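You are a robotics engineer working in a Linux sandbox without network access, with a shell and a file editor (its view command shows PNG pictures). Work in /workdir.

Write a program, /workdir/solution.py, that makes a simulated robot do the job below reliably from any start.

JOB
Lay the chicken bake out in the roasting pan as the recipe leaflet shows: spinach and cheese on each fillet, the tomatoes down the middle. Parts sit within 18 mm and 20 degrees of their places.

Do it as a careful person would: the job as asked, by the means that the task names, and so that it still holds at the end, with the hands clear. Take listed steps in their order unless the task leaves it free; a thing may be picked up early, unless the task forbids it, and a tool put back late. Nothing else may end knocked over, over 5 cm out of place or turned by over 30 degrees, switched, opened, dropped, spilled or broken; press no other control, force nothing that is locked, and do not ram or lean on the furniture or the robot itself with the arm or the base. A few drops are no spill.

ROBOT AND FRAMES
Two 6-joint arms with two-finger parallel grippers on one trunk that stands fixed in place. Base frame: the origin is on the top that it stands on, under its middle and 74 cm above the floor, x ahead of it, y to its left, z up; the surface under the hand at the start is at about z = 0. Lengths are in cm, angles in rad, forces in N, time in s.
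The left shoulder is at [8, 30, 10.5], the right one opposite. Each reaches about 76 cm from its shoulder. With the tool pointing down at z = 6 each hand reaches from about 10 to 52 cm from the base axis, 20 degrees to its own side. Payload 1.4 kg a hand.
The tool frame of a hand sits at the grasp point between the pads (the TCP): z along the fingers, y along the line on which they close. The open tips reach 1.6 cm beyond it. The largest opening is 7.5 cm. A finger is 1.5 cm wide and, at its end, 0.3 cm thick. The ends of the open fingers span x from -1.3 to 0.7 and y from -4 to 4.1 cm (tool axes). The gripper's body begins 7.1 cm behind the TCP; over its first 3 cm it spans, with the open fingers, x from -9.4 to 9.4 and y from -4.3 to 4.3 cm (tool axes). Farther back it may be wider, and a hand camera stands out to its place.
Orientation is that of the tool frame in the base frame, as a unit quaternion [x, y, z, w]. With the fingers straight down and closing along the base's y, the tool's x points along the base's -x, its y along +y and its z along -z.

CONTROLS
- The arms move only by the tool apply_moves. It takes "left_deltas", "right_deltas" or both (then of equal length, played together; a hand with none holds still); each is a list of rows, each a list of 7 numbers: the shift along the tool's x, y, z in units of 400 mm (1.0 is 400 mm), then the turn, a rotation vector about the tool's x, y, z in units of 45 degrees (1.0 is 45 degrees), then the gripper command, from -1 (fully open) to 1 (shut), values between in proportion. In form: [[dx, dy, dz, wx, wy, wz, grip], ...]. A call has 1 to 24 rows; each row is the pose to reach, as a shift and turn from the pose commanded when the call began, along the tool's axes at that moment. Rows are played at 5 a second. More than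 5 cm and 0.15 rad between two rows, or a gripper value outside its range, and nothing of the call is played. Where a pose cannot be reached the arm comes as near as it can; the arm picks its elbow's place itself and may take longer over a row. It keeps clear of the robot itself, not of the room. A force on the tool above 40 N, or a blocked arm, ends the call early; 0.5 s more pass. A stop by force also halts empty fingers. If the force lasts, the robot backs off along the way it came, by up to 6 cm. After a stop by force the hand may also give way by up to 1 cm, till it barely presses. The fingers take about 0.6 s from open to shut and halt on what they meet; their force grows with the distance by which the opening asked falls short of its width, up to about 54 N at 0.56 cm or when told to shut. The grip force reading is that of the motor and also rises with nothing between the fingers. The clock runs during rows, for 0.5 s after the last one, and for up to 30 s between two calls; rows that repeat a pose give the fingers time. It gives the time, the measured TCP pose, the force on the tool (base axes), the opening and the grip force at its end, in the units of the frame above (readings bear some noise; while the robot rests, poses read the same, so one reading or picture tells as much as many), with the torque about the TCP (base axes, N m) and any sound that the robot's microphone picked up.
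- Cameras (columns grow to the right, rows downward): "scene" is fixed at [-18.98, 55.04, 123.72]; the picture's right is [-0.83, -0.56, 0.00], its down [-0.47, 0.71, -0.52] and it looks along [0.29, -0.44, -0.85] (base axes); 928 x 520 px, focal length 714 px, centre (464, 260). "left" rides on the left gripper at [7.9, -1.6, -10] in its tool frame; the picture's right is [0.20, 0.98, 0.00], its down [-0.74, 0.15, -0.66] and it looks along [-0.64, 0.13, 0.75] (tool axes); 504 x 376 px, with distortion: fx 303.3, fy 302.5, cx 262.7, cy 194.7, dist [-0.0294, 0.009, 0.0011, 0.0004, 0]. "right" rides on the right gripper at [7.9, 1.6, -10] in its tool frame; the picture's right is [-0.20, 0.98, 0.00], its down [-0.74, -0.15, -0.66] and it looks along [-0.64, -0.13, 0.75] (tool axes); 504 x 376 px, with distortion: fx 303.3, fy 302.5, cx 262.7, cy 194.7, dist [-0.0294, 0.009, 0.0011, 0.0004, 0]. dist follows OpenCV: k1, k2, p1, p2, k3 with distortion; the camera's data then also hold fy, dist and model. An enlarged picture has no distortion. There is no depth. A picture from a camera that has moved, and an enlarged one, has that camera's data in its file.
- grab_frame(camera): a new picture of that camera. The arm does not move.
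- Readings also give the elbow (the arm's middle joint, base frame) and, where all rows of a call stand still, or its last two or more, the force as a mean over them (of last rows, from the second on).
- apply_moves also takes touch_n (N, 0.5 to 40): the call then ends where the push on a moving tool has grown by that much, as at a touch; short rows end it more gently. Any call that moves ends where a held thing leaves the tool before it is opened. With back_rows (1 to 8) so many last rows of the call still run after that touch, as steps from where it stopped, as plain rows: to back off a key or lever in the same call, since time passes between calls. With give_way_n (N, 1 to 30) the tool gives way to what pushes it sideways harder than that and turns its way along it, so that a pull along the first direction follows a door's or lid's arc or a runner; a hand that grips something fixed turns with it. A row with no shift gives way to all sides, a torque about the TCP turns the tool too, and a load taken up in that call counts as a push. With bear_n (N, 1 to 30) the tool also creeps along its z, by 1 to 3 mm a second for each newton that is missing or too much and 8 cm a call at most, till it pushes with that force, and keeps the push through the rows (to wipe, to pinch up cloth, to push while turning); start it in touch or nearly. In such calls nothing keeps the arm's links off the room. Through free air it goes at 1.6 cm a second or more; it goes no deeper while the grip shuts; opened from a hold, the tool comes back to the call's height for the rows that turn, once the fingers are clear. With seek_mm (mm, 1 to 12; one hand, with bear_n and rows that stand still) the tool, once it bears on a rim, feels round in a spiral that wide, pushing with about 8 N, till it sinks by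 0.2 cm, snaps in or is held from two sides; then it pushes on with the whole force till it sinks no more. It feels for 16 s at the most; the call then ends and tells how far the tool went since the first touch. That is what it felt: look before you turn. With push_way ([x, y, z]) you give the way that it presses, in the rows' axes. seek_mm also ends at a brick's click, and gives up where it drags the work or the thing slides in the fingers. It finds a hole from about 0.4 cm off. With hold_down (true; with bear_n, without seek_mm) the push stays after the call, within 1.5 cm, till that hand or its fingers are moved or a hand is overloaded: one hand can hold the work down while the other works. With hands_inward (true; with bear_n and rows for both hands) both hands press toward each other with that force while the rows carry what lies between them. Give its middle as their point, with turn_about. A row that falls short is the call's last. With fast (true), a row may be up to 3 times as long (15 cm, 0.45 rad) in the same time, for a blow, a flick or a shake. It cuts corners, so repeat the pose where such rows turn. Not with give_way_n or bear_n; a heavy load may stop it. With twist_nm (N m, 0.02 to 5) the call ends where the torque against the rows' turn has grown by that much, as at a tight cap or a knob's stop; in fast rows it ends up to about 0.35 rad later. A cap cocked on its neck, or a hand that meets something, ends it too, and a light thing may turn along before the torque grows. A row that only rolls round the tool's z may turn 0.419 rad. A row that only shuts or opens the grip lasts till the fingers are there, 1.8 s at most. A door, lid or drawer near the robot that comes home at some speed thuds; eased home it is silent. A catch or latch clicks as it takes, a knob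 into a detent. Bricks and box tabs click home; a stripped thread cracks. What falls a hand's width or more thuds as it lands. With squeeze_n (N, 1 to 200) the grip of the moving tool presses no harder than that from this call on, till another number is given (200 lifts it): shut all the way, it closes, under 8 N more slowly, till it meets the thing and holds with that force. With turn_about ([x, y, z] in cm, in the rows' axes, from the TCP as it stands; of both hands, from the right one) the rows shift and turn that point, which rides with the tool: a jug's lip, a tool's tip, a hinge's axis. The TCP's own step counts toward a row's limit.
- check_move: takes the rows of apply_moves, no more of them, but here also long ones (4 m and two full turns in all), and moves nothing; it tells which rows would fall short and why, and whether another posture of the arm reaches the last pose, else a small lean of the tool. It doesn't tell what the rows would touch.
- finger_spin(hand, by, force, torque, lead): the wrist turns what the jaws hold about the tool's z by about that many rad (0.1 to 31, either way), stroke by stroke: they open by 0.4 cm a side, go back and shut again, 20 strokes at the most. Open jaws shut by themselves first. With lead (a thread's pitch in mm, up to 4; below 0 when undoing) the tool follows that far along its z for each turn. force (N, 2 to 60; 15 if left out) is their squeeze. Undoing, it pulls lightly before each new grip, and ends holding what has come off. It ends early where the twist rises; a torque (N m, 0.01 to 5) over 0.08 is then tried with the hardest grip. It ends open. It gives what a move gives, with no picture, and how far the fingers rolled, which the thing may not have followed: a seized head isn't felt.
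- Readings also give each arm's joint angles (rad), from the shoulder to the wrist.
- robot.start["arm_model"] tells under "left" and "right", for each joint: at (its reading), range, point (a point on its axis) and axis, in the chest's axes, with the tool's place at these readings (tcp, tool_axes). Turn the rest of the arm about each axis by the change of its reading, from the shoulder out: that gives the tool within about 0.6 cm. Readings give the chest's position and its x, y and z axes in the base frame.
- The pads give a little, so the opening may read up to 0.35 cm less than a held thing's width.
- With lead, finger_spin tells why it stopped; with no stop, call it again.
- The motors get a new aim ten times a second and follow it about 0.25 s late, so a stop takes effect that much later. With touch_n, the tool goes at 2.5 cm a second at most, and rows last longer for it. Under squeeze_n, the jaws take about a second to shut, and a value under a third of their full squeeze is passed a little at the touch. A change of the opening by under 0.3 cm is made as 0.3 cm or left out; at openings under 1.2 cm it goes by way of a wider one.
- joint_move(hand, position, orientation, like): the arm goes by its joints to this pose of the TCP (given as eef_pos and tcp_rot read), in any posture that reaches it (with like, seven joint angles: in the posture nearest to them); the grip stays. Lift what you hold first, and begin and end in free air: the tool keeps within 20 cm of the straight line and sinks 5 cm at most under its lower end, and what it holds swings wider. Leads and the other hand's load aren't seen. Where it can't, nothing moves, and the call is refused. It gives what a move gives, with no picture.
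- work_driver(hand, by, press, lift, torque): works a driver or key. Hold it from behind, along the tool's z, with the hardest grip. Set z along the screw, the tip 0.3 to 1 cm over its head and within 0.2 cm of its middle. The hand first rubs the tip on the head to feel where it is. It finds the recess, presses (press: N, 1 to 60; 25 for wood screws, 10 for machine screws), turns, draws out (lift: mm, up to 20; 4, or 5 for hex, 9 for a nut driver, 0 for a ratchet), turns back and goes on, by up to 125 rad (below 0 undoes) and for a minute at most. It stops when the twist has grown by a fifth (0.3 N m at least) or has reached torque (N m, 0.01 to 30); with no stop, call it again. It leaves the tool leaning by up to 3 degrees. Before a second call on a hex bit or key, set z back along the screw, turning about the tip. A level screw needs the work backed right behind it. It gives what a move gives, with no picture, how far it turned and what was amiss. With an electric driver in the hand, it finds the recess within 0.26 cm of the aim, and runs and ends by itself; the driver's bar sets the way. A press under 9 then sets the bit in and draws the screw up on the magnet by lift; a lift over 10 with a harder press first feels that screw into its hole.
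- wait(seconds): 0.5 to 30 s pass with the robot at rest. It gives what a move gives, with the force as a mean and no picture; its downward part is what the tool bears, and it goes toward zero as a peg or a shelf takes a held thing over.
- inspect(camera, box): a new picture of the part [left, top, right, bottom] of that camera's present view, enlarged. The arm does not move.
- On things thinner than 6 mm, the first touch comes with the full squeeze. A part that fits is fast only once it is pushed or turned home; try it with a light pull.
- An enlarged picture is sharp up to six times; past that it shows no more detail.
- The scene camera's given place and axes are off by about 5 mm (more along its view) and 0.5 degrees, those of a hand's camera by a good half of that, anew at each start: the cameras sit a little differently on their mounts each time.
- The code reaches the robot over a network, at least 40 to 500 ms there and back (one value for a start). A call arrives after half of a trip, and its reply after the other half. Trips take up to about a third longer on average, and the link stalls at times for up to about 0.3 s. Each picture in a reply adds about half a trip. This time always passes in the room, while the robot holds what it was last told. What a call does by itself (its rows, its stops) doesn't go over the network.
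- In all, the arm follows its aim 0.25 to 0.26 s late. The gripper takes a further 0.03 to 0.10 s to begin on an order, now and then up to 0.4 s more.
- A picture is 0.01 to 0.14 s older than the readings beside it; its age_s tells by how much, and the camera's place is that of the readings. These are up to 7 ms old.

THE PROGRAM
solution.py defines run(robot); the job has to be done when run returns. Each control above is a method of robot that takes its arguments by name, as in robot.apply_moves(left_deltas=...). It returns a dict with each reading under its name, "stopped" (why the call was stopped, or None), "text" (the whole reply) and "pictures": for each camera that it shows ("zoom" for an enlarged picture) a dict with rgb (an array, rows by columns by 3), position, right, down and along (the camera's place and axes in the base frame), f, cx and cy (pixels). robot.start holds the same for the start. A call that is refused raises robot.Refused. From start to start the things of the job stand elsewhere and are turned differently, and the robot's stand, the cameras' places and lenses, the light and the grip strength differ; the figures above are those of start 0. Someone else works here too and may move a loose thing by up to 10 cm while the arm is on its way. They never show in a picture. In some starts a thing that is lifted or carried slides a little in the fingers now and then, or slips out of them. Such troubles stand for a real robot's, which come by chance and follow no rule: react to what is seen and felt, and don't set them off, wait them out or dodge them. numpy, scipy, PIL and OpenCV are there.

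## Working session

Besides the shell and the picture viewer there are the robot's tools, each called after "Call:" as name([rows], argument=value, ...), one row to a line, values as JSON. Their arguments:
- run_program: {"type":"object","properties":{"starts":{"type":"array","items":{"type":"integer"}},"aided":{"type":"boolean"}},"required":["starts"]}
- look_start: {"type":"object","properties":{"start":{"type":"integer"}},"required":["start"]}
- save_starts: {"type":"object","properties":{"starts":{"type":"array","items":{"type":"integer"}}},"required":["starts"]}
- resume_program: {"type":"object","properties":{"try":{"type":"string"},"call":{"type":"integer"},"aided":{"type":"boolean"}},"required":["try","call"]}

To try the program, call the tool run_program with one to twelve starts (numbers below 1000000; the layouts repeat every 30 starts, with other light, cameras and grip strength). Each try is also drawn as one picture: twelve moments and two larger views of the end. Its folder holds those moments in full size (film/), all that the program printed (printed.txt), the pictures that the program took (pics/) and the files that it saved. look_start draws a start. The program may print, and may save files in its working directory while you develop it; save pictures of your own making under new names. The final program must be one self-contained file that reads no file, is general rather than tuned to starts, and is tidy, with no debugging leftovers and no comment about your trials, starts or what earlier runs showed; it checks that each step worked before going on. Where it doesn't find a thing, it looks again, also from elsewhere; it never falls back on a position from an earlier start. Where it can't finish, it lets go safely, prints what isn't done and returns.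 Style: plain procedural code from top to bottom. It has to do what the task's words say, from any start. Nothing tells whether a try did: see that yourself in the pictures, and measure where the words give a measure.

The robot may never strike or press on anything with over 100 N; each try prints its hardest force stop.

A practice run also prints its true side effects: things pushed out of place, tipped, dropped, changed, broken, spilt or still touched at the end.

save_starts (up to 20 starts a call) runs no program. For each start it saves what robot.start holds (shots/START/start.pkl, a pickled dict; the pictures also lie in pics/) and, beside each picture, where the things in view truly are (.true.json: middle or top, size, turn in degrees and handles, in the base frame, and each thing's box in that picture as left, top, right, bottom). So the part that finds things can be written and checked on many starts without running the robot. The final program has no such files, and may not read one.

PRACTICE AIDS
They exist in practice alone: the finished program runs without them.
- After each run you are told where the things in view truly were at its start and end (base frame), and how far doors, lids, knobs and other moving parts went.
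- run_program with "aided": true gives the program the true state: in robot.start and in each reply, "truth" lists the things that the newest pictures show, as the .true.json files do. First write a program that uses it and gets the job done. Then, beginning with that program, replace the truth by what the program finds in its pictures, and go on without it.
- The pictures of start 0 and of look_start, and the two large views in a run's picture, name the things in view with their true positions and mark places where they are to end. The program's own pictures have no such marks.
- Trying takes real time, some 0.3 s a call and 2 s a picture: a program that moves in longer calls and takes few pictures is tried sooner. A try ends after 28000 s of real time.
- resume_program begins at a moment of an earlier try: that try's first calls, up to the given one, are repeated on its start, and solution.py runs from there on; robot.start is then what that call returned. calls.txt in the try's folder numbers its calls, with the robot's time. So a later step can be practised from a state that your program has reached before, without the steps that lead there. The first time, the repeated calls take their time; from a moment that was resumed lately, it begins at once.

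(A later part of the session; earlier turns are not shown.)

```bash
cd /workdir; cat src/a_facts.py src/b_world.py
```

```text
"""Lay the chicken bake out in the roasting pan as the recipe leaflet shows.

The hand cameras survey the table, and the same pictures calibrate the arms. Each piece is then
looked at, picked, carried, set down and looked at again. Lengths are in cm, angles in rad.
"""
from collections import Counter
from itertools import product

import cv2
import numpy as np
from numpy.lib.stride_tricks import sliding_window_view
from scipy.linalg import block_diag
from scipy.spatial.transform import Rotation

# ---------------------------------------------------------------- the recipe and the things

# The leaflet's steps in their order: piece, and place in the pan's frame (x along its long side).
CORNERS = [(-6.5, 5.5), (6.5, -5.5), (6.5, 5.5), (-6.5, -5.5)]
RECIPE = [
    [('fillet', c) for c in CORNERS],
    [('red tomato', (-9.9, 0)), ('yellow tomato', (-3.3, 0)),
     ('yellow tomato', (3.3, 0)), ('red tomato', (9.9, 0))],
    [('spinach', c) for c in CORNERS],
    [('mozzarella', c) for c in CORNERS[:2]] + [('cheddar', c) for c in CORNERS[2:]],
]
PLACES = [place for step in RECIPE for place in step]
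NEEDED = Counter(name for name, _ in PLACES)
UNDER = {'spinach': 'fillet', 'mozzarella': 'spinach', 'cheddar': 'spinach'}


def circle(radius, n=32):
    a = np.arange(n) * 2 * np.pi / n
    return radius * np.c_[np.cos(a), np.sin(a)]


def rounded_box(length, width, radius):
    a = np.linspace(0, np.pi / 2, 7)
    arc = np.c_[np.cos(a), np.sin(a)] * radius + [length / 2 - radius, width / 2 - radius]
    return np.vstack([arc, arc[::-1] * [-1, 1], -arc, arc[::-1] * [1, -1]])


def solid(outline, layers):
    """Points on a convex body: its outline, scaled, at several heights."""
    return np.vstack([np.c_[outline * scale, np.full(len(outline), z)] for scale, z in layers])


# Length, width and radius of the corners.
VESSELS = {'pan': (31, 23, 2.6), 'fillet tray': (21, 29, 1.6), 'topping tray': (24, 29, 1.6)}

# A fillet's narrow end points along its x.
FILLET_SIDE = np.array([[-5.05, 0.6], [-4.85, 1.15], [-4.5, 1.5], [-4, 1.83], [-3, 2.21],
                        [-2, 2.41], [-1, 2.4], [0, 2.34], [1, 2.26], [2, 2.16], [3, 1.92],
                        [4, 1.48], [4.5, 1.2], [4.9, 0.8], [5.05, 0.35]])
OUTLINE = {
    'fillet': np.vstack([FILLET_SIDE, FILLET_SIDE[::-1] * [1, -1]]),
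    'red tomato': circle(1.45), 'yellow tomato': circle(1.45), 'spinach': circle(2.15),
    'mozzarella': circle(1.85), 'cheddar': circle(1.85),
    **{name: rounded_box(*size) for name, size in VESSELS.items()},
}
HEIGHT = {'fillet': 2.2, 'red tomato': 2.6, 'yellow tomato': 2.6, 'spinach': 1.6, 'mozzarella': 1.5,
          'cheddar': 1.5, 'pan': 4.0, 'fillet tray': 1.1, 'topping tray': 1.1}
# Pieces are looked for in this order: from a stack's bottom up, and the larger orange one first.
PIECES = ['fillet', 'spinach', 'mozzarella', 'cheddar', 'red tomato', 'yellow tomato']
FLOOR = 0.4  # thickness of a vessel's bottom

# What makes a thing's edge in a picture, from its underside up. White cheese shows only its top.
BALL = [(0.96 * np.cos(a), 1.3 + 1.33 * np.sin(a)) for a in np.linspace(-1.4, 1.4, 11)]
LAYERS = {
    'fillet': [(0.9, 0.05), (1, 0.8), (0.93, 1.55), ((0.76, 0.67), 2.1)],
    'red tomato': BALL, 'yellow tomato': BALL,
    'spinach': [(0.9, 0.1), (0.99, 0.8), (0.93, 1.5)],
    'mozzarella': [(0.96, 1.35)],
    'cheddar': [(0.9, 0), (0.99, 0.45), (0.99, 1.25), (0.92, 1.48)],
    'pan': [(1, 3.8)], 'fillet tray': [(1, 1.0)], 'topping tray': [(1, 1.0)],
}
BODY = {name: solid(OUTLINE[name], LAYERS[name]) for name in LAYERS}

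# ---------------------------------------------------------------- the robot

HANDS = ('left', 'right')
SIDE = {'left': -1, 'right': 1}
BASE = {'left': np.array([6.0, 30.0, 10.5]), 'right': np.array([6.0, -30.0, 10.5])}
JOINT_LOW = np.array([-2.5, -1.536, 0.55, -1.536, -1.53, -2.06])  # the elbow stays bent
JOINT_HIGH = np.array([2.5, 2.06, 3.054, 1.536, 1.53, 2.06])
SHOULDER, UPPER_ARM, FOREARM, WRIST, ELBOW_BEND = 2.0, 26.4, 25.22, 7.4, 0.2402
WRIST_TO_TCP = np.array([4.4, 0.0, 16.63])
TIP = 1.6  # how far the fingertips reach beyond the TCP
WIDE_OPEN = 7.5
SPARE, TIGHT = 1.0, 0.4  # least opening beyond a piece's width: as a rule, and as a last resort
INWARD_SWING = 1.55  # any farther round, the arm would meet the trunk
PARKED = {hand: np.array([-SIDE[hand] * 1.0, -0.1, 1.7, 1.3, 0.0, 0.0]) for hand in HANDS}

# The right hand's camera in its tool frame (columns: right, down, along); the left one mirrors it.
CAMERA_PLACE = {hand: np.array([7.9, 1.6 * SIDE[hand], -10.0]) for hand in HANDS}
CAMERA_AXES = {'right': np.array([[-0.2032, -0.7393, -0.6419], [0.9791, -0.1524, -0.1345],
                                  [0.0017, -0.6558, 0.7549]])}
CAMERA_AXES['left'] = CAMERA_AXES['right'] * [[-1, 1, 1], [1, -1, -1], [-1, 1, 1]]

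# Cross sections of a finger in the tool frame: z, least x, greatest x, thickness.
FINGER = np.array([[1.6, -0.7, 0.7, 0.3], [-1.0, -2.0, 0.7, 0.85], [-4.0, -4.5, 0.8, 1.9],
                   [-6.0, -8.5, 1.0, 2.7]])

# What must not meet the robot, as balls (x, y, z, radius) in the right hand's tool frame.
HAND_BALLS = np.array([[8.6, 2.0, -10.8, 2.0], [4.3, 0.3, -12.6, 1.5], [-4.4, 0, -13, 4.0],
                       [-1, 0, -9, 2.5], [-8, 0, -9, 2.5]])
FINGER_BALLS = np.array([[-0.1, 0, 0.9, 1.1], [-0.1, 0.15, -1.1, 1.4], [0.1, 1.1, -3.6, 1.3],
                         [-0.3, 1.6, -6.2, 1.7], [-3, 0.35, -2.8, 1.8], [-5, 0.95, -5.6, 2.3],
                         [-8.1, 1.4, -5.9, 1.9]])
WRIST_MOTOR = np.array([-7.0, 0, 0, 3.5])  # from the wrist's middle; it does not roll with the hand

# The robot's parts as rounded boxes: middle, half sizes, radius.
ARM_FOOT = (0, 0.1, -6.2), (0.25, 7.2, 0), 3.6
ARM_SHOULDER = (1.2, 0, -0.3), (0.4, 0, 0.4), 4.7
ARM_UPPER = (0.2, 0, 13), (0.7, 1.4, 13), 2.2
TRUNK = [((-0.3, 0, 0), (0, 0, 3.8), 5.1), ((-1, 0, 30), (0, 0, 30), 2.0)]


def turn(axis, angle):
    """Rotation matrix about x, y or z (0, 1, 2); a stack of them for an array of angles."""
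    i, j = (axis + 1) % 3, (axis + 2) % 3
    rot = np.zeros(np.shape(angle) + (3, 3))
    rot[..., axis, axis] = 1
    rot[..., i, i] = rot[..., j, j] = np.cos(angle)
    rot[..., j, i] = np.sin(angle)
    rot[..., i, j] = -np.sin(angle)
    return rot


def wrap(angle):
    return (angle + np.pi) % (2 * np.pi) - np.pi


def attitude(heading, tilt, cant):
    """Fingers down, closing across the heading; tilt swings their tips along it, cant across it."""
    return turn(2, heading) @ turn(0, cant) @ turn(1, np.pi - tilt)


def forward(hand, q):
    """Place and axes of the tool for the six joint angles, or for a stack of postures."""
    q = np.moveaxis(q, -1, 0)
    fore = q[1] + q[2] - ELBOW_BEND
    pitch = q[1] + q[2] + q[3]
    out = SHOULDER + UPPER_ARM * np.sin(q[1]) + FOREARM * np.sin(fore) + WRIST * np.sin(pitch)
    up = UPPER_ARM * np.cos(q[1]) + FOREARM * np.cos(fore) + WRIST * np.cos(pitch)
    rot = turn(2, q[0]) @ turn(1, pitch) @ turn(0, q[4]) @ turn(2, q[5])
    wrist = np.stack([out * np.cos(q[0]), out * np.sin(q[0]), up], -1)
    return BASE[hand] + wrist + rot @ WRIST_TO_TCP, rot


def inverse(hand, place, rot):
    """Joint angles for one tool pose or a stack of them; NaN beyond the arm's length."""
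    w = place - rot @ WRIST_TO_TCP - BASE[hand]
    q0 = np.arctan2(w[..., 1], w[..., 0])
    m = turn(2, -q0) @ rot
    pitch = np.arctan2(m[..., 0, 2], m[..., 2, 2]) % (2 * np.pi)
    out = np.hypot(w[..., 0], w[..., 1]) - SHOULDER - WRIST * np.sin(pitch)
    up = w[..., 2] - WRIST * np.cos(pitch)
    cos = (out ** 2 + up ** 2 - UPPER_ARM ** 2 - FOREARM ** 2) / (2 * UPPER_ARM * FOREARM)
    bend = np.arccos(np.where(abs(cos) <= 1, cos, np.nan))
    q1 = np.arctan2(out, up) - np.arctan2(FOREARM * np.sin(bend), UPPER_ARM + FOREARM * cos)
    q2 = bend + ELBOW_BEND
    return np.stack([q0, q1, q2, pitch - q1 - q2, -np.arcsin(np.clip(m[..., 1, 2], -1, 1)),
                     np.arctan2(m[..., 1, 0], m[..., 1, 1])], -1)


def joint_room(q):
    """How far the tightest joint is from its limit; below zero where the pose is out of reach."""
    return np.nan_to_num(np.minimum(q - JOINT_LOW, JOINT_HIGH - q), nan=-9).min(-1)


def box_distance(points, middle, half, radius):
    """Distance of the points from a rounded box."""
    return np.linalg.norm(np.maximum(abs(points - middle) - half, 0), axis=-1) - radius


def wrist_motor(hand, q):
    """Where the motor that stands out behind the wrist is."""
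    place, rot = forward(hand, q)
    return place - rot @ WRIST_TO_TCP + rot @ turn(2, -q[..., 5]) @ WRIST_MOTOR[:3]


def body_room(hand, q, gap):
    """Distance of a hand from the trunk, from its own arm and from the other one, parked."""
    place, rot = forward(hand, q)
    finger = FINGER_BALLS + [0, gap / 2, 0, 0]
    balls = np.vstack([HAND_BALLS * [1, SIDE[hand], 1, 1], finger, finger * [1, -1, 1, 1]])
    points = balls[:, :3] @ np.swapaxes(rot, -1, -2) + place[..., None, :]
    points = np.concatenate([points, wrist_motor(hand, q)[..., None, :]], -2)
    distances = [box_distance(points, *part) for part in TRUNK]
    for arm, joints in {**PARKED, hand: q}.items():
        turned = (points - BASE[arm]) @ turn(2, joints[..., 0])
        raised = (turned - [SHOULDER, 0, 0]) @ turn(1, joints[..., 1])
        distances += [box_distance(points - BASE[arm], *ARM_FOOT),
                      box_distance(turned, *ARM_SHOULDER), box_distance(raised, *ARM_UPPER)]
    return (np.min(distances, 0) - np.r_[balls[:, 3], WRIST_MOTOR[3]]).min(-1)


def read_joints(hand, reply):
    """The six moving joints in a reply, signed so that one model serves both arms."""
    a, side = reply[hand + '_joint angles'], SIDE[hand]
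    return np.array([side * a[0], a[1], a[3], a[4], side * (a[5] - np.pi / 2), side * a[6]])


def finger_sections(gap, side):
    """The four corners of each cross section of one finger, in the tool frame."""
    return np.array([[[x, side * (gap / 2 + y), z] for x in (low, high) for y in (0, thick)]
                     for z, low, high, thick in FINGER])
# ---------------------------------------------------------------- what is known of the world

# One vector with its covariance holds each arm's errors and each thing's x, y, underside z and yaw.
OFFSETS, SHIFT, MOUNT_TURN, MOUNT_SHIFT = slice(0, 6), slice(6, 9), slice(9, 12), slice(12, 15)
EDGE_BIAS = {name: 15 + k for k, name in enumerate(BODY)}
ARM_DOUBT = np.r_[np.radians([1.5, 1.5, 1.5, 4, 2.5, 2.5]), [0.5] * 3, [0.005] * 3, [0.3] * 3,
                  [0.7] * len(BODY)]
ARM_AT = {'left': 0, 'right': len(ARM_DOUBT)}
SWAY_DOUBT = np.radians([0.12, 0.15, 0.15, 0.2, 0.2, 0.2])  # play of the joints, anew in each look
VESSEL_DOUBT = [1, 1, 0.05, 0.1]

# Maps of the table seen from above: columns along x, rows along y.
CELL, MAP_LOW, MAP_SIZE = 0.25, np.array([-4.0, -68.0]), (288, 592)
GRID = MAP_LOW + CELL * np.dstack(np.meshgrid(np.arange(MAP_SIZE[0]), np.arange(MAP_SIZE[1])))
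FIXTURES = ([(rounded_box(7.6, 20.4, 0.3) + (5.6, y), 1.0) for y in (-30, 30)]  # outline, height
            + [(circle(3.5) + (6, y), 15.0) for y in (-30, 30)]
            + [(circle(5), 9.0), (circle(2) + (-1, 0), 40.0)])
LEAFLET_WIDTH, LEAFLET_LEAN = 42, np.radians(22)

# A vessel's wall in steps inward: inset, and the height there. The pan's rim has a gap below it.
WALLS = {'pan': [(0.9, 3.2), (1.1, 2.4), (1.3, 1.6), (1.5, 0.9), (1.7, FLOOR)],
         'fillet tray': [(0.9, FLOOR)], 'topping tray': [(0.9, FLOOR)]}
OVERHANG = {'pan': [(0, 2.5), (0.5, 1.9), (0.75, 1.0), (0.9, 0)]}


def new_world(start):
    joints = {hand: read_joints(hand, start) for hand in HANDS}
    return {
        'x': np.zeros(2 * len(ARM_DOUBT)), 'cov': np.diag(np.tile(ARM_DOUBT, 2) ** 2),
        'things': [], 'leaflet': None,
        'reply': start, 'home': joints,
        'aim': dict(joints),  # the posture last commanded
        'adrift': dict.fromkeys(HANDS, False),  # whether a stop has left that posture in doubt
        'gap': dict.fromkeys(HANDS, WIDE_OPEN), 'held': dict.fromkeys(HANDS),
        'slid': np.zeros(3),  # how far the held piece is from its planned place, in the tool frame
        'sway': dict.fromkeys(HANDS, np.zeros(6)),
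        'cast': dict.fromkeys(HANDS, np.zeros(2)),  # each camera's colour cast
        'stale': True,  # whether a survey is due
        'surveys': 0, 'idle': 0,  # surveys in all, and since a piece was last touched
        'counted': 0,  # pieces found in the last survey
        'attempts': Counter(), 'passed': set(),  # by place of the recipe
        'baulked': [],  # hand and tool pose of each grasp that did not work
        'spare': SPARE, 'pushes': 0,
    }


def arm_errors(world, hand):
    return world['x'][ARM_AT[hand]:ARM_AT[hand] + len(ARM_DOUBT)]


def arm_shift(world, hand, errors):
    """The readings place the TCP well at the start posture, whatever the joint offsets are."""
    home = world['home'][hand]
    return errors[SHIFT] + forward(hand, home)[0] - forward(hand, home + errors[OFFSETS])[0]


def true_tool(world, hand, q, errors=None):
    """Where the tool truly is when its joints read q."""
    errors = arm_errors(world, hand) if errors is None else errors
    place, rot = forward(hand, q + errors[OFFSETS])
    return place + arm_shift(world, hand, errors), rot


def joints_for(world, hand, place, rot):
    """The joint readings at which the tool truly has this pose."""
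    errors = arm_errors(world, hand)
    q = inverse(hand, place - arm_shift(world, hand, errors), rot)
    return q - errors[OFFSETS] - world['sway'][hand]


def add_thing(world, name, pose, doubt=None):
    """Enter a thing, with counts of the pictures that have seen it and that have missed it."""
    thing = {'name': name, 'at': len(world['x']), 'seen': 0, 'missed': 0, 'vote': 0}
    world['x'] = np.r_[world['x'], pose]
    world['cov'] = block_diag(world['cov'], np.diag(np.square(doubt or fresh_doubt(name, pose[2]))))
    world['things'].append(thing)
    return thing


def pose_of(world, thing):
    return world['x'][thing['at']:thing['at'] + 4].copy()


def reset_thing(world, thing, pose):
    """Put a thing at a pose that the next pictures are free to correct."""
    part = slice(thing['at'], thing['at'] + 4)
    world['x'][part] = pose
    world['cov'][part, :] = world['cov'][:, part] = 0
    world['cov'][part, part] = np.diag(np.square(fresh_doubt(thing['name'], pose[2])))


def fresh_doubt(name, height):
    """How far a thing's x, y, z and yaw may be off before the pictures have been fitted."""
    if name in VESSELS:
        return VESSEL_DOUBT
    return [1, 1, 0.05 if height < 1 else 0.2, 0.2 if name == 'fillet' else 0.001]


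def things_named(world, *names):
    return [thing for thing in world['things'] if thing['name'] in names]


def count_pieces(world, *names):
    """How many such pieces are known, on the table or in a hand."""
    held = [piece for piece in world['held'].values() if piece]
    return sum(thing['name'] in names for thing in world['things'] + held)


def to_table(pose, points):
    """From a thing's frame to the table's, for points of two or three coordinates."""
    n = np.shape(points)[-1]
    return points @ turn(2, pose[3])[:n, :n].T + pose[:n]


def to_thing(pose, points):
    n = np.shape(points)[-1]
    return (points - pose[:n]) @ turn(2, pose[3])[:n, :n]


def covers(world, thing, spot, margin=0.0):
    """Whether a spot lies inside a thing's outline by more than the margin."""
    local = to_thing(pose_of(world, thing), spot[:2])
    outline = OUTLINE[thing['name']].astype(np.float32)
    return cv2.pointPolygonTest(outline, (float(local[0]), float(local[1])), True) > margin


def load_on(world, piece):
    """The pieces that lie on a piece."""
    level = pose_of(world, piece)[2] + 0.6 * HEIGHT[piece['name']]
    higher = [other for other in things_named(world, *PIECES) if pose_of(world, other)[2] > level]
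    return [other for other in higher if covers(world, piece, pose_of(world, other), -1.0)]


def held_points(world, hand):
    """Points on the piece that a hand holds, in its tool frame."""
    held = world['held'][hand]
    place, rot = held['grasp']
    return (to_table(held['pose'], BODY[held['name']]) - place) @ rot + world['slid']


def cells(points):
    """Index of the map's cells under the points."""
    index = np.rint((points[..., :2] - MAP_LOW) / CELL).astype(int)
    return np.clip(index[..., 1], 0, MAP_SIZE[1] - 1), np.clip(index[..., 0], 0, MAP_SIZE[0] - 1)


def paint(image, outline, value):
    """Fill a convex outline on a map."""
    corners = np.rint((outline - MAP_LOW) / CELL * 16).astype(np.int32)
    cv2.fillConvexPoly(image, corners, float(value), shift=4)


def relief(world, without=()):
    """Maps of the height of everything, of which thing is uppermost, and of the gap below that."""
    vessels, pieces = np.zeros((2, 3, MAP_SIZE[1], MAP_SIZE[0]), np.float32)
    for thing in sorted(world['things'], key=lambda thing: pose_of(world, thing)[2]):
        if thing in without:
            continue
        name, pose = thing['name'], pose_of(world, thing)
        height, owner, below = pieces if name in PIECES else vessels
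        paint(height, to_table(pose, OUTLINE[name]), pose[2] + HEIGHT[name])
        paint(owner, to_table(pose, OUTLINE[name]), thing['at'])
        for image, steps in ((height, WALLS), (below, OVERHANG)):
            for inset, z in steps.get(name, []):
                size = VESSELS[name] - inset * np.array([2, 2, 1])
                paint(image, to_table(pose, rounded_box(*size)), z)
    height, owner, below = np.where(pieces[0] > vessels[0], pieces, vessels)
    if world['leaflet'] is not None:
        for back in np.arange(0, 5, 0.5):
            slab = rounded_box(15, LEAFLET_WIDTH + 2, 0.1) + [7.5 + back, 0]
            outline = to_table(world['leaflet'], slab)
            paint(height, outline, (back + 0.5) / np.tan(LEAFLET_LEAN))
            paint(owner, outline, 1)
    for outline, z in FIXTURES:
        paint(height, outline, z)
        paint(owner, outline, 1)
    return height, owner, below


# ---------------------------------------------------------------- pictures

OPEN_ROWS = 298  # the gripper's body fills the rest of a hand camera's picture

# The image in which each thing stands out, and those, with their gains, that fall off at its edge.
COLOUR = {'fillet': 'pink', 'red tomato': 'red', 'yellow tomato': 'orange', 'cheddar': 'orange',
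          'spinach': 'green', **dict.fromkeys(VESSELS, 'grey')}
EDGES = {**{name: [(colour, 1)] for name, colour in COLOUR.items()},
         'spinach': [('dark green', 0.6)],
         'mozzarella': [('light', 6), ('light', -3.5), ('cream', 10)]}


def ramp(value, zero, one):
    """Goes straight from 0 to 1 between two values, and is level beyond them."""
    return np.clip((value - zero) / (one - zero), 0, 1)


def make_view(world, hand, picture):
    """A hand camera's picture, undistorted, as images of how strongly it shows each colour."""
    f, cx, cy = picture['f'], picture['cx'], picture['cy']
    lens = np.array([[f, 0, cx], [0, picture.get('fy', f), cy], [0, 0, 1]])
    ideal = np.array([[f, 0, cx], [0, f, cy], [0, 0, 1]])
    rgb = cv2.undistort(np.ascontiguousarray(picture['rgb']), lens,
                        np.array(picture.get('dist', np.zeros(5)), float), None, ideal)
    log = np.log(cv2.GaussianBlur(rgb[:OPEN_ROWS].astype(np.float32), (0, 0), 0.8) + 8)
    light, red, yellow = log.mean(2), log[..., 0] - log[..., 1], log[..., 1] - log[..., 2]
    grey = (red < 0.09) & (red > -0.15) & (abs(yellow) < 0.16) & (light > 4.6) & (light < 5.4)
    if grey.mean() > 0.06:
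        world['cast'][hand] = np.array([np.median(red[grey]), np.median(yellow[grey])])
    red, yellow = red - float(world['cast'][hand][0]), yellow - float(world['cast'][hand][1])
    green = ramp(0.3 * yellow - red, 0.03, 0.16) * ramp(red, 0.12, 0.04) * ramp(light, 5.2, 4.8)
    green = cv2.morphologyEx(green, cv2.MORPH_CLOSE, np.ones((5, 5)))
    # Glare clips the red and pales an orange piece, which then stands out by green over blue.
    orange = (np.sqrt(np.maximum(red + yellow + 0.1, 0))
              + 0.007 * np.exp(log[..., 1]) * (1 - np.exp(-np.maximum(yellow, 0))))
    images = {
        'light': light, 'hue': red / np.maximum(yellow, 0.1),
        'pink': ramp(red - 0.7 * yellow, 0.0, 0.2) * ramp(red, 1.1, 0.8),
        'red': ramp(red - 0.5 * yellow, 0.25, 0.7),
        'orange': 1.2 * orange * np.maximum(ramp(red, -0.08, 0.0), ramp(log[..., 0], 5.4, 5.5)),
        'green': green,
        'dark green': green - cv2.morphologyEx(light, cv2.MORPH_OPEN, np.ones((5, 5))),
        'cream': yellow * ramp(yellow, 0.3, 0.15), 'grey': ramp(red + yellow, 0.35, 0.1),
    }
    view = {key: image.astype(np.float16) for key, image in images.items()}
    view.update(hand=hand, q=read_joints(hand, world['reply']), sway=np.zeros(6), lens=ideal,
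                gap=world['reply'][hand + '_finger_gap'])
    view['open'] = open_part(view, [held_points(world, hand)] if world['held'][hand] else [])
    return view


def project(view, cam, points):
    """The pixels at which a camera (its place and axes) shows the points."""
    eye, axes = cam
    ray = (points - eye) @ axes @ view['lens'].T
    return ray[..., :2] / np.maximum(ray[..., 2:], 1)


def mount(hand, errors):
    """The camera's place and axes in the tool frame."""
    return (CAMERA_PLACE[hand] + errors[MOUNT_SHIFT],
            Rotation.from_rotvec(errors[MOUNT_TURN]).as_matrix() @ CAMERA_AXES[hand])


def camera(world, view, errors=None, sway=None):
    """The camera's true place and axes over the table."""
    hand = view['hand']
    errors = arm_errors(world, hand) if errors is None else errors
    sway = view['sway'] if sway is None else sway
    place, rot = true_tool(world, hand, view['q'] + sway, errors)
    eye, axes = mount(hand, errors)
    return place + rot @ eye, rot @ axes


def open_part(view, held):
    """Mask of the pixels that show neither the gripper nor the bodies that it holds."""
    mask = np.zeros(view['light'].shape, np.uint8)
    mask[3:-3, 3:-3] = 1
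    fingers = [finger_sections(view['gap'], side)[k:k + 2].reshape(-1, 3)
               for side in (-1, 1) for k in range(len(FINGER) - 1)]
    cam = CAMERA_PLACE[view['hand']], CAMERA_AXES[view['hand']]
    for part in fingers + held:
        hull = cv2.convexHull(project(view, cam, part).astype(np.int32))
        cv2.fillConvexPoly(mask, hull, 0)
        cv2.polylines(mask, [hull], True, 0, 20)
    return mask


def sample(image, pixels):
    """An image's values at the pixels, interpolated."""
    pixels = np.atleast_2d(pixels).astype(np.float32)
    values = cv2.remap(image.astype(np.float32), pixels.reshape(-1, 1, 2), None, cv2.INTER_LINEAR)
    return values.reshape(pixels.shape[:-1])


def on_plane(view, cam, pixel, z):
    """The point at height z that a pixel shows."""
    eye, axes = cam
    ray = axes @ np.linalg.solve(view['lens'], [*pixel, 1])
    return eye + ray * (z - eye[2]) / ray[2]


def from_above(view, cam, image, z):
    """An image laid onto the map as if all it shows were at height z; zero where seen too flat."""
    eye, axes = cam
    plane = np.array([[CELL, 0, MAP_LOW[0] - eye[0]], [0, CELL, MAP_LOW[1] - eye[1]],
                      [0, 0, z - eye[2]]])
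    top = cv2.warpPerspective(image.astype(np.float32), view['lens'] @ axes.T @ plane, MAP_SIZE,
                              flags=cv2.INTER_LINEAR | cv2.WARP_INVERSE_MAP)
    steep = np.zeros_like(top)
    paint(steep, circle(1.5 * (eye[2] - z)) + eye[:2], 1)
    return top * steep


def band(name, yaw, inner, outer):
    """Averaging kernel over the band between two offsets from a thing's outline."""
    half = OUTLINE[name].max(0)
    size = int((np.linalg.norm(OUTLINE[name], axis=1).max() + 2) / CELL)
    kernel = np.zeros((2 * size + 1, 2 * size + 1), np.float32)
    for offset, value in ((outer, 1), (inner, 0)):
        if offset > -half.min():
            outline = to_table([0, 0, 0, yaw], OUTLINE[name] * (1 + offset / half))
            corners = np.rint((outline / CELL + size) * 16).astype(np.int32)
            cv2.fillConvexPoly(kernel, corners, value, shift=4)
    return kernel / kernel.sum()


def smooth(image, kernel):
    return cv2.filter2D(image, -1, kernel, borderType=cv2.BORDER_CONSTANT)


def contrast(ink, shown, name, yaw):
    """Map of how much more colour there is within a piece's outline than shows round it."""
    ring = band(name, yaw, 0.5, 1.2)
    outside = smooth(ink, ring) / np.maximum(smooth(shown, ring), 0.3)
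    return smooth(ink, band(name, yaw, -9, -0.15)) - outside


def white_discs(view, cam, shown):
    """Map of how well a closed round edge encloses a plain, bright, colourless spot."""
    light = from_above(view, cam, view['light'], 1.9)
    slope = cv2.Sobel(light, -1, 1, 0, scale=1 / 8) + 1j * cv2.Sobel(light, -1, 0, 1, scale=1 / 8)
    lines = slope ** 2 / (abs(slope) ** 2 + 0.012 ** 2) * cv2.erode(shown, None)
    ring = band('mozzarella', 0, -0.35, 0.2)
    steps = np.arange(len(ring)) - len(ring) // 2
    across = 2 * np.arctan2(steps[:, None], steps[None, :])
    score = (smooth(lines.real.astype(np.float32), ring * np.cos(across))
             + smooth(lines.imag.astype(np.float32), ring * np.sin(across)))
    core = band('mozzarella', 0, -9, -1.1)
    grey = smooth(from_above(view, cam, view['grey'], 1.9), core)
    plain = smooth(abs(slope).astype(np.float32), core) < 0.025
    return 1.3 * score * plain * (grey > 0.6) * (light > 4.3)


def is_orange(view, pixel):
    """Whether a spot is more orange than wood or white cheese, yet not red."""
    orange, hue = (np.median(sample(view[image], pixel + circle(6))) for image in ('orange', 'hue'))
    return orange > 1.4 and hue < 0.55


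def spot_pieces(world, view):
    """Likely pieces in a picture: name, pixel and yaw of each."""
    cam = camera(world, view)
    shown = from_above(view, cam, view['open'], 1.9)
    spots = []
    for name in PIECES:
        yaws = np.arange(12) * np.pi / 12 if name == 'fillet' else [0.0]
        if name == 'mozzarella':
            scores = np.array([white_discs(view, cam, shown)])
        else:
            ink = from_above(view, cam, view[COLOUR[name]] * view['open'], 1.9)
            scores = np.array([contrast(ink, shown, name, yaw) for yaw in yaws])
        best, orange = scores.max(0), COLOUR.get(name) == 'orange'
        peaks = (best > (0.35 if orange else 0.55)) & (best == cv2.dilate(best, np.ones((13, 13))))
        for row, col in np.argwhere(peaks):
            pixel = project(view, cam, np.r_[GRID[row, col], 1.9])
            if not orange or is_orange(view, pixel):
                spots.append({'name': name, 'view': view, 'pixel': pixel, 'score': best[row, col],
                              'yaw': yaws[scores[:, row, col].argmax()]})
    return spots
```

```bash
cd /workdir; cat src/d_plan.py
```

```text
# ---------------------------------------------------------------- planning grasps and ways

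# A grip is a tilt and a cant of the fingers, and a height of their tips over the piece's underside.
# A piece stays level only if it is set down with the grip with which it was taken. The steeply
# tilted and the canted grips are for pieces that lie close to an arm's foot.
GRIPS = [(np.radians(tilt), np.radians(cant), height) for tilt, cant, height in
         [*product(range(-30, 31, 5), [0], [0.3, 0.9]), *product([-35, -40], [0], [0.3]),
          *product([-20, -30, -40], [-9, 9], [0.2])]]
HEADINGS = np.radians(np.arange(-180, 180, 8))
WIDTH = {name: 2 * OUTLINE[name][:, 1].max() for name in PIECES}
JOINT_MARGIN = 0.04
LEVELS = np.r_[np.arange(0, 9, 0.2), np.arange(9, 22)]  # heights of the maps of free room
REGRASP_COST = 3.0


def gripper_points(gap):
    """Points on the hull of the gripper, its camera and the wrist, in the tool frame."""
    points = []
    for side in (-1, 1):
        sections = finger_sections(gap, side)
        for front, back in zip(sections, sections[1:]):
            corners = np.linspace(front, back, 4, endpoint=False)
            points += [corners.reshape(-1, 3), (corners[:, :2] + corners[:, 2:]).reshape(-1, 3) / 2]
        points.append(sections[-1])
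        points.append([[x, side * 4.4, -7] for x in (-9.4, -6, -2, 1.5)])
        points.append([[x, side * 3.0, z] for x, z in ((7, -8.7), (10.2, -10), (9.5, -12.5))])
    points.append([[-9.4, 0, -7], [7, 0, -8.7], [10.2, 0, -10]])
    points += [np.c_[circle(3.8, 6) - (4.4, 0), np.full(6, z)] for z in (-13, -20, -27)]
    return np.vstack(points)


def free_room(world, without=()):
    """For each level over the table, a map of the distance to anything at that level."""
    height, _, below = relief(world, without)
    room = np.empty((len(LEVELS), *height.shape), np.float16)
    for k, z in enumerate(LEVELS):
        free = (height <= z) | (below > z)
        distance = cv2.distanceTransform(free.astype(np.uint8), cv2.DIST_L2, 3)
        room[k] = np.minimum((distance - 0.5) * CELL, 5)
    return room


def clearance(room, hull, place, rot, drop):
    """Least sideways distance from a hull to anything, at each pose, were it lower by the drop."""
    points = hull @ np.swapaxes(rot, -1, -2) + place[..., None, :]
    level = np.searchsorted(LEVELS[1:], points[..., 2] - drop + 0.1)
    return room[(level, *cells(points))].min(-1).astype(float)


def grasp_clearance(room, gap, place, rot):
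    """The gripper's clearance at a grasp, where only the fingertips may come down close."""
    hull = gripper_points(gap)
    return clearance(room, hull, place, rot, 0.1 + 0.6 * ramp(hull[:, 2], TIP, -2))


def reach_room(world, hand, q):
    """Room to the joints' limits, both as they read and as they truly stand."""
    truly = q + arm_errors(world, hand)[OFFSETS]
    swing = INWARD_SWING - SIDE[hand] * q[..., 0]
    return np.min([joint_room(q), joint_room(truly) + 0.02, swing], 0)


def self_room(world, hand, q, gap):
    """The hand's distance from the robot, both as the joints read and as they truly stand."""
    truly = inverse(hand, *true_tool(world, hand, q))
    return np.fmin(body_room(hand, q, gap), body_room(hand, truly, gap))


def widest_gap(world, hand, room, name, grasp):
    """An opening that leaves the fingers about as much room outside as toward the piece."""
    q = joints_for(world, hand, *grasp)
    for spare in (2.4, 2.0, 1.6, 1.3):
        gap = WIDTH[name] + spare
        outside = grasp_clearance(room, gap, *grasp)
        if outside > spare / 2 - 0.3 and self_room(world, hand, q, gap) > 1.2:
            return gap
    return WIDTH[name] + (SPARE if grasp_clearance(room, WIDTH[name] + SPARE, *grasp) > 0 else
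                          world['spare'])


def grasp_pose(world, name, pose, grip, heading):
    """The tool's pose that holds a piece at this pose between the ends of the pads."""
    tilt, cant, height = grip
    rot = attitude(heading, tilt, cant)
    height += 0.2 * name.endswith('tomato') + (WIDTH[name] + SPARE) / 2 * abs(np.sin(cant))
    pinch = pose[:3] + [0, 0, height + 0.7 * abs(np.sin(tilt)) + 0.6 * np.cos(tilt)]
    return pinch - rot @ (world['slid'] + [0, 0, TIP - 0.6]), rot


def way_up(world, hand, place, rot):
    """The shift for each cm of lift from a grasp.

    It is straight up, but back along the fingers by the arm's foot, and out from under a pan's rim.
    """
    out, back = (place - BASE[hand])[..., :2], rot[..., 2] / rot[..., 2:, 2]
    slanted = (np.linalg.norm(out, axis=-1) < 16) & ((out * back[..., :2]).sum(-1) > 0)
    way = np.where(slanted[..., None], back, [0.0, 0.0, 1.0])
    for pan in things_named(world, 'pan'):
        pose = pose_of(world, pan)
        local = to_thing(pose, (place + rot[..., 2])[..., :2])
        radius = VESSELS['pan'][2]
        core = OUTLINE['pan'].max(0) - radius
        out = (local - np.clip(local, -core, core)) @ turn(2, pose[3])[:2, :2].T
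        beyond = np.linalg.norm(out, axis=-1, keepdims=True) - radius
        slope = 0.85 * ramp(beyond, 2.6, 0.6) * (beyond > -0.5)
        way[..., :2] += slope * out / (radius + np.maximum(beyond, 0))
    return way


def hold_costs(world, hand, room, gap, place, rot):
    """How awkward each of these grasps is for an arm; infinite where it lacks room or reach."""
    q = joints_for(world, hand, place, rot)
    slack = reach_room(world, hand, q)
    clear, body = np.zeros((2, *slack.shape))
    ok = slack > JOINT_MARGIN
    clear[ok] = grasp_clearance(room, gap, place[ok], rot[ok])
    ok &= clear > 0.1
    lifted = place[ok] + 5 * way_up(world, hand, place[ok], rot[ok])
    lifted = joints_for(world, hand, lifted, rot[ok])
    body[ok] = np.fmin(self_room(world, hand, q[ok], gap), self_room(world, hand, lifted, gap))
    cost = (0.4 * ramp(slack, 0.15, 0) + 3 * ramp(q[..., 2], 1.1, 0.6) ** 2 + 0.5 * q[..., 4] ** 2
            + 0.1 * abs(q[..., 5]) + 0.05 * abs(q[..., 5] - world['aim'][hand][5])
            + 3 * ramp(clear, 1.1, 0.1) ** 2 + 20 * ramp(body, 2.2, -0.8) ** 2)
    for arm, at, axes in world['baulked']:
        apart = np.linalg.norm(place - at, axis=-1) + 10 * np.linalg.norm(rot - axes, axis=(-2, -1))
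        cost += 5 * ramp(apart, 6, 0) * (arm == hand)
    return np.where(ok & (body > -0.8), cost, np.inf)


def grip_costs(world, room, name, pose, headings, gap):
    """The cost of each hand, grip and heading for fingers that come down at a piece's pose."""
    grasps = [grasp_pose(world, name, pose, grip, headings) for grip in GRIPS]
    place, rot = map(np.array, zip(*grasps))
    effort = np.array([[0.5 * (tilt / 0.35) ** 2 + 20 * abs(cant) + 0.75 * (height > 0.5)]
                       for tilt, cant, height in GRIPS])
    return effort + np.array([hold_costs(world, hand, room, gap, place, rot) for hand in HANDS])


def hold_options(world, room, name, pose):
    """Cost and heading of each way (hand, grip, a fillet's end) to hold a piece at a pose."""
    headings = pose[3] + np.array([0, np.pi]) if name == 'fillet' else HEADINGS
    costs = grip_costs(world, room, name, pose, headings, WIDTH[name] + world['spare'])
    if name == 'fillet':
        return costs, np.broadcast_to(headings, costs.shape)
    return costs.min(2, keepdims=True), headings[costs.argmin(2)][..., None]


def planned_grasp(world, room, leg, pose):
    """The leg's grip on its piece at a pose, with the best heading there; None without room."""
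    name, way = leg['piece']['name'], leg['way']
    costs, headings = hold_options(world, room, name, pose)
    if np.isinf(costs[way]):
        return None
    return grasp_pose(world, name, pose, GRIPS[way[1]], headings[way])


def footprint(name, pose, scale):
    """The map's cells under a piece at a pose."""
    rings = [OUTLINE[name] * scale * part for part in (1, 0.7, 0.35)]
    return cells(to_table(pose, np.vstack(rings)))


def occupants(world, name, pose):
    """The things that are in the way of a piece at this pose."""
    height, owner, _ = relief(world)
    under = footprint(name, pose, 0.9)
    higher = owner[under][height[under] > pose[2] + 0.6]
    return [thing for thing in world['things'] if thing['at'] in higher]


def resting_places(world, name):
    """Free poses at which a piece may be put by, each with a cost; its own tray is best."""
    height = relief(world)[0]
    free = cv2.distanceTransform((height < FLOOR + 0.2).astype(np.uint8), cv2.DIST_L2, 3) * CELL
    if name == 'fillet':
        tolls, step, yaws = {'fillet tray': 0, 'pan': 0}, 3.0, np.arange(8) * np.pi / 4
    else:
        tolls, step, yaws = {'topping tray': 0, 'pan': 2, 'fillet tray': 8}, 2.0, [0]
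    places = []
    for vessel in things_named(world, *tolls):
        base, half = pose_of(world, vessel), OUTLINE[vessel['name']].max(0) - 3
        for x, y, yaw in product(*(np.arange(-end, end, step) for end in half), yaws):
            pose = np.r_[to_table(base, np.array([x, y])), FLOOR, base[3] + yaw]
            if free[footprint(name, pose, 1)].min() > 0.9:
                places.append((pose, tolls[vessel['name']]))
    return places


def make_leg(piece, pose, ways, place=None):
    """One pick and set-down of a piece by the cheapest way, maybe to a place of the recipe."""
    way = np.unravel_index(ways.argmin(), ways.shape)
    return {'piece': piece, 'to': pose, 'way': way, 'hand': HANDS[way[0]], 'place': place}


def plan_move(world, pieces, goal, place):
    """The first leg of the cheapest way to bring one of the pieces to the goal, or None.

    Where no one grip serves both ends, the piece is put by, once or twice, and taken again.
    """
    name, plans, takes = place[0], [], []
    for piece in pieces:
        room = free_room(world, [piece])
        take = hold_options(world, room, name, pose_of(world, piece))[0]
        leave = hold_options(world, room, name, goal)[0]
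        takes.append(take)
        plans.append(((take + leave).min(), make_leg(piece, goal, take + leave, place)))
    rests = resting_places(world, name) if min(cost for cost, _ in plans) > REGRASP_COST + 2 else []
    if rests:
        room = free_room(world)
        rest = np.array([hold_options(world, room, name, pose)[0] for pose, _ in rests])
        toll = REGRASP_COST + np.array([toll for _, toll in rests])
        flat = rest.reshape(len(rest), -1)
        onward = toll + (flat + leave.ravel()).min(1)
        onward = np.minimum(onward, toll + (flat + (flat + onward[:, None]).min(0)).min(1))
        for piece, take in zip(pieces, takes):
            total = (flat + take.ravel()).min(1) + onward
            k = total.argmin()
            plans.append((total[k], make_leg(piece, rests[k][0], take + rest[k])))
    cost, leg = min(plans, key=lambda plan: plan[0])
    return leg if np.isfinite(cost) else None


def plan_putting_by(world, name, take, room):
    """The best resting pose for a piece, given each way's cost to take it, and the ways there."""
    best = np.inf, None, None
    for pose, toll in resting_places(world, name):
        in_pan = any(covers(world, pan, pose) for pan in things_named(world, 'pan'))
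        ways = take + hold_options(world, room, name, pose)[0] + toll + 10 * in_pan
        if ways.min() < best[0]:
            best = ways.min(), pose, ways
    return best[1:]


def way_out(world, room, name, pose, way):
    """How far a piece has to slide one way until it can be taken with ease; None if it cannot."""
    level = room[np.searchsorted(LEVELS, pose[2] + 0.6)]
    for distance in np.arange(1.5, 20, 1.5):
        if level[footprint(name, pose + distance * way, 0.85)].min() < 0:
            return None
        if hold_options(world, room, name, pose + distance * way)[0].min() < 4:
            return distance
    return None


def push_options(world, piece):
    """The short pushes with shut fingers that bring a hemmed-in piece toward free room."""
    name, pose = piece['name'], pose_of(world, piece)
    room, room_without = free_room(world), free_room(world, [piece])
    if load_on(world, piece) or np.isfinite(hold_options(world, room_without, name, pose)[0]).any():
        return
    for angle in np.radians(np.arange(0, 360, 15)):
        way = np.array([np.cos(pose[3] + angle), np.sin(pose[3] + angle), 0, 0])
        distance = way_out(world, room_without, name, pose, way)
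        if distance is None:
            continue
        start = pose + way * ((OUTLINE[name] @ [np.cos(angle), np.sin(angle)]).min() - 0.9)
        shift = way * (min(distance, 5) + 0.8)
        headings = pose[3] + angle + np.arange(4) * np.pi / 2
        costs = np.max([grip_costs(world, around, name, start + part * shift, headings, 0)
                        for around, part in ((room, 0), (room_without, 0.5), (room_without, 1))], 0)
        costs += [1, 0, 1, 0]  # a finger pushes straighter with its broad side
        hand, grip, side = np.unravel_index(costs.argmin(), costs.shape)
        askew = (name == 'fillet') * abs(np.sin(2 * angle))
        if np.isfinite(costs.min()):
            yield {'piece': piece, 'hand': HANDS[hand], 'shift': shift[:3],
                   'grasp': grasp_pose(world, name, start, GRIPS[grip], headings[side]),
                   'cost': costs.min() + 0.3 * distance + 4 * askew}


def posture(world, hand, place, rot, pivot=None):
    """Joint readings for a tool pose, leaning the fingers outward about the pivot if need be."""
    pivot = place if pivot is None else pivot
    out = pivot[:2] - BASE[hand][:2]
    axis = np.r_[out[1], -out[0], 0] / np.linalg.norm(out)
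    lean = Rotation.from_rotvec(np.radians(np.arange(40))[:, None] * axis).as_matrix()
    q = joints_for(world, hand, pivot + lean @ (place - pivot), lean @ rot)
    q[1:, 5] = np.clip(q[1:, 5], JOINT_LOW[5] + 0.1, JOINT_HIGH[5] - 0.1)
    best = q[np.minimum(reach_room(world, hand, q), JOINT_MARGIN / 2).argmax()]
    return world['aim'][hand] if np.isnan(best).any() else np.clip(best, JOINT_LOW, JOINT_HIGH)


def joint_path(postures):
    """Closely spaced postures along straight lines in joint space."""
    return np.vstack([np.linspace(start, end, 60) for start, end in zip(postures, postures[1:])])


def drawn_in(hand, q):
    """A high posture near the arm's base, from which it can swing round freely."""
    return np.array([SIDE[hand] * min(SIDE[hand] * q[0], 1.1), 0.0, 1.6, 1.4, 0.0, q[5]])


def route(world, hand, goal, margin):
    """Postures that lead from the present one to the goal, clear of everything by the margin."""
    start, room, gap = world['aim'][hand], free_room(world), world['gap'][hand]
    hull = gripper_points(gap)
    if world['held'][hand]:
        hull = np.vstack([hull, held_points(world, hand)])

    def shortfall(via):
        path = joint_path([start, *via, goal])
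        place, rot = true_tool(world, hand, path)
        clear = np.array([clearance(room, hull, place, rot, 1.5),
                          self_room(world, hand, path, gap)])
        needed = margin
        for end in (0, -1):
            gone = np.linalg.norm(place - place[end], axis=1)
            needed = np.minimum(needed, clear[:, [end]] - 0.2 + 0.1 * gone)
        return (np.maximum(needed - clear, 0) ** 2).sum()

    def backed(q):
        place, rot = true_tool(world, hand, q)
        return posture(world, hand, place + 6 * way_up(world, hand, place, rot), rot)

    middle = (start + goal) / 2
    first, halfway, last = (drawn_in(hand, q) for q in (start, middle, goal))
    vias = [[], [0.65 * middle + 0.35 * halfway], [halfway], [first, last]]
    vias += [[backed(start), *via, backed(goal)] for via in vias]
    best = np.inf, []
    for via in vias:
        best = min(best, (shortfall(via), via), key=lambda option: option[0])
        if best[0] == 0:
            break
    return [*best[1], goal]
```

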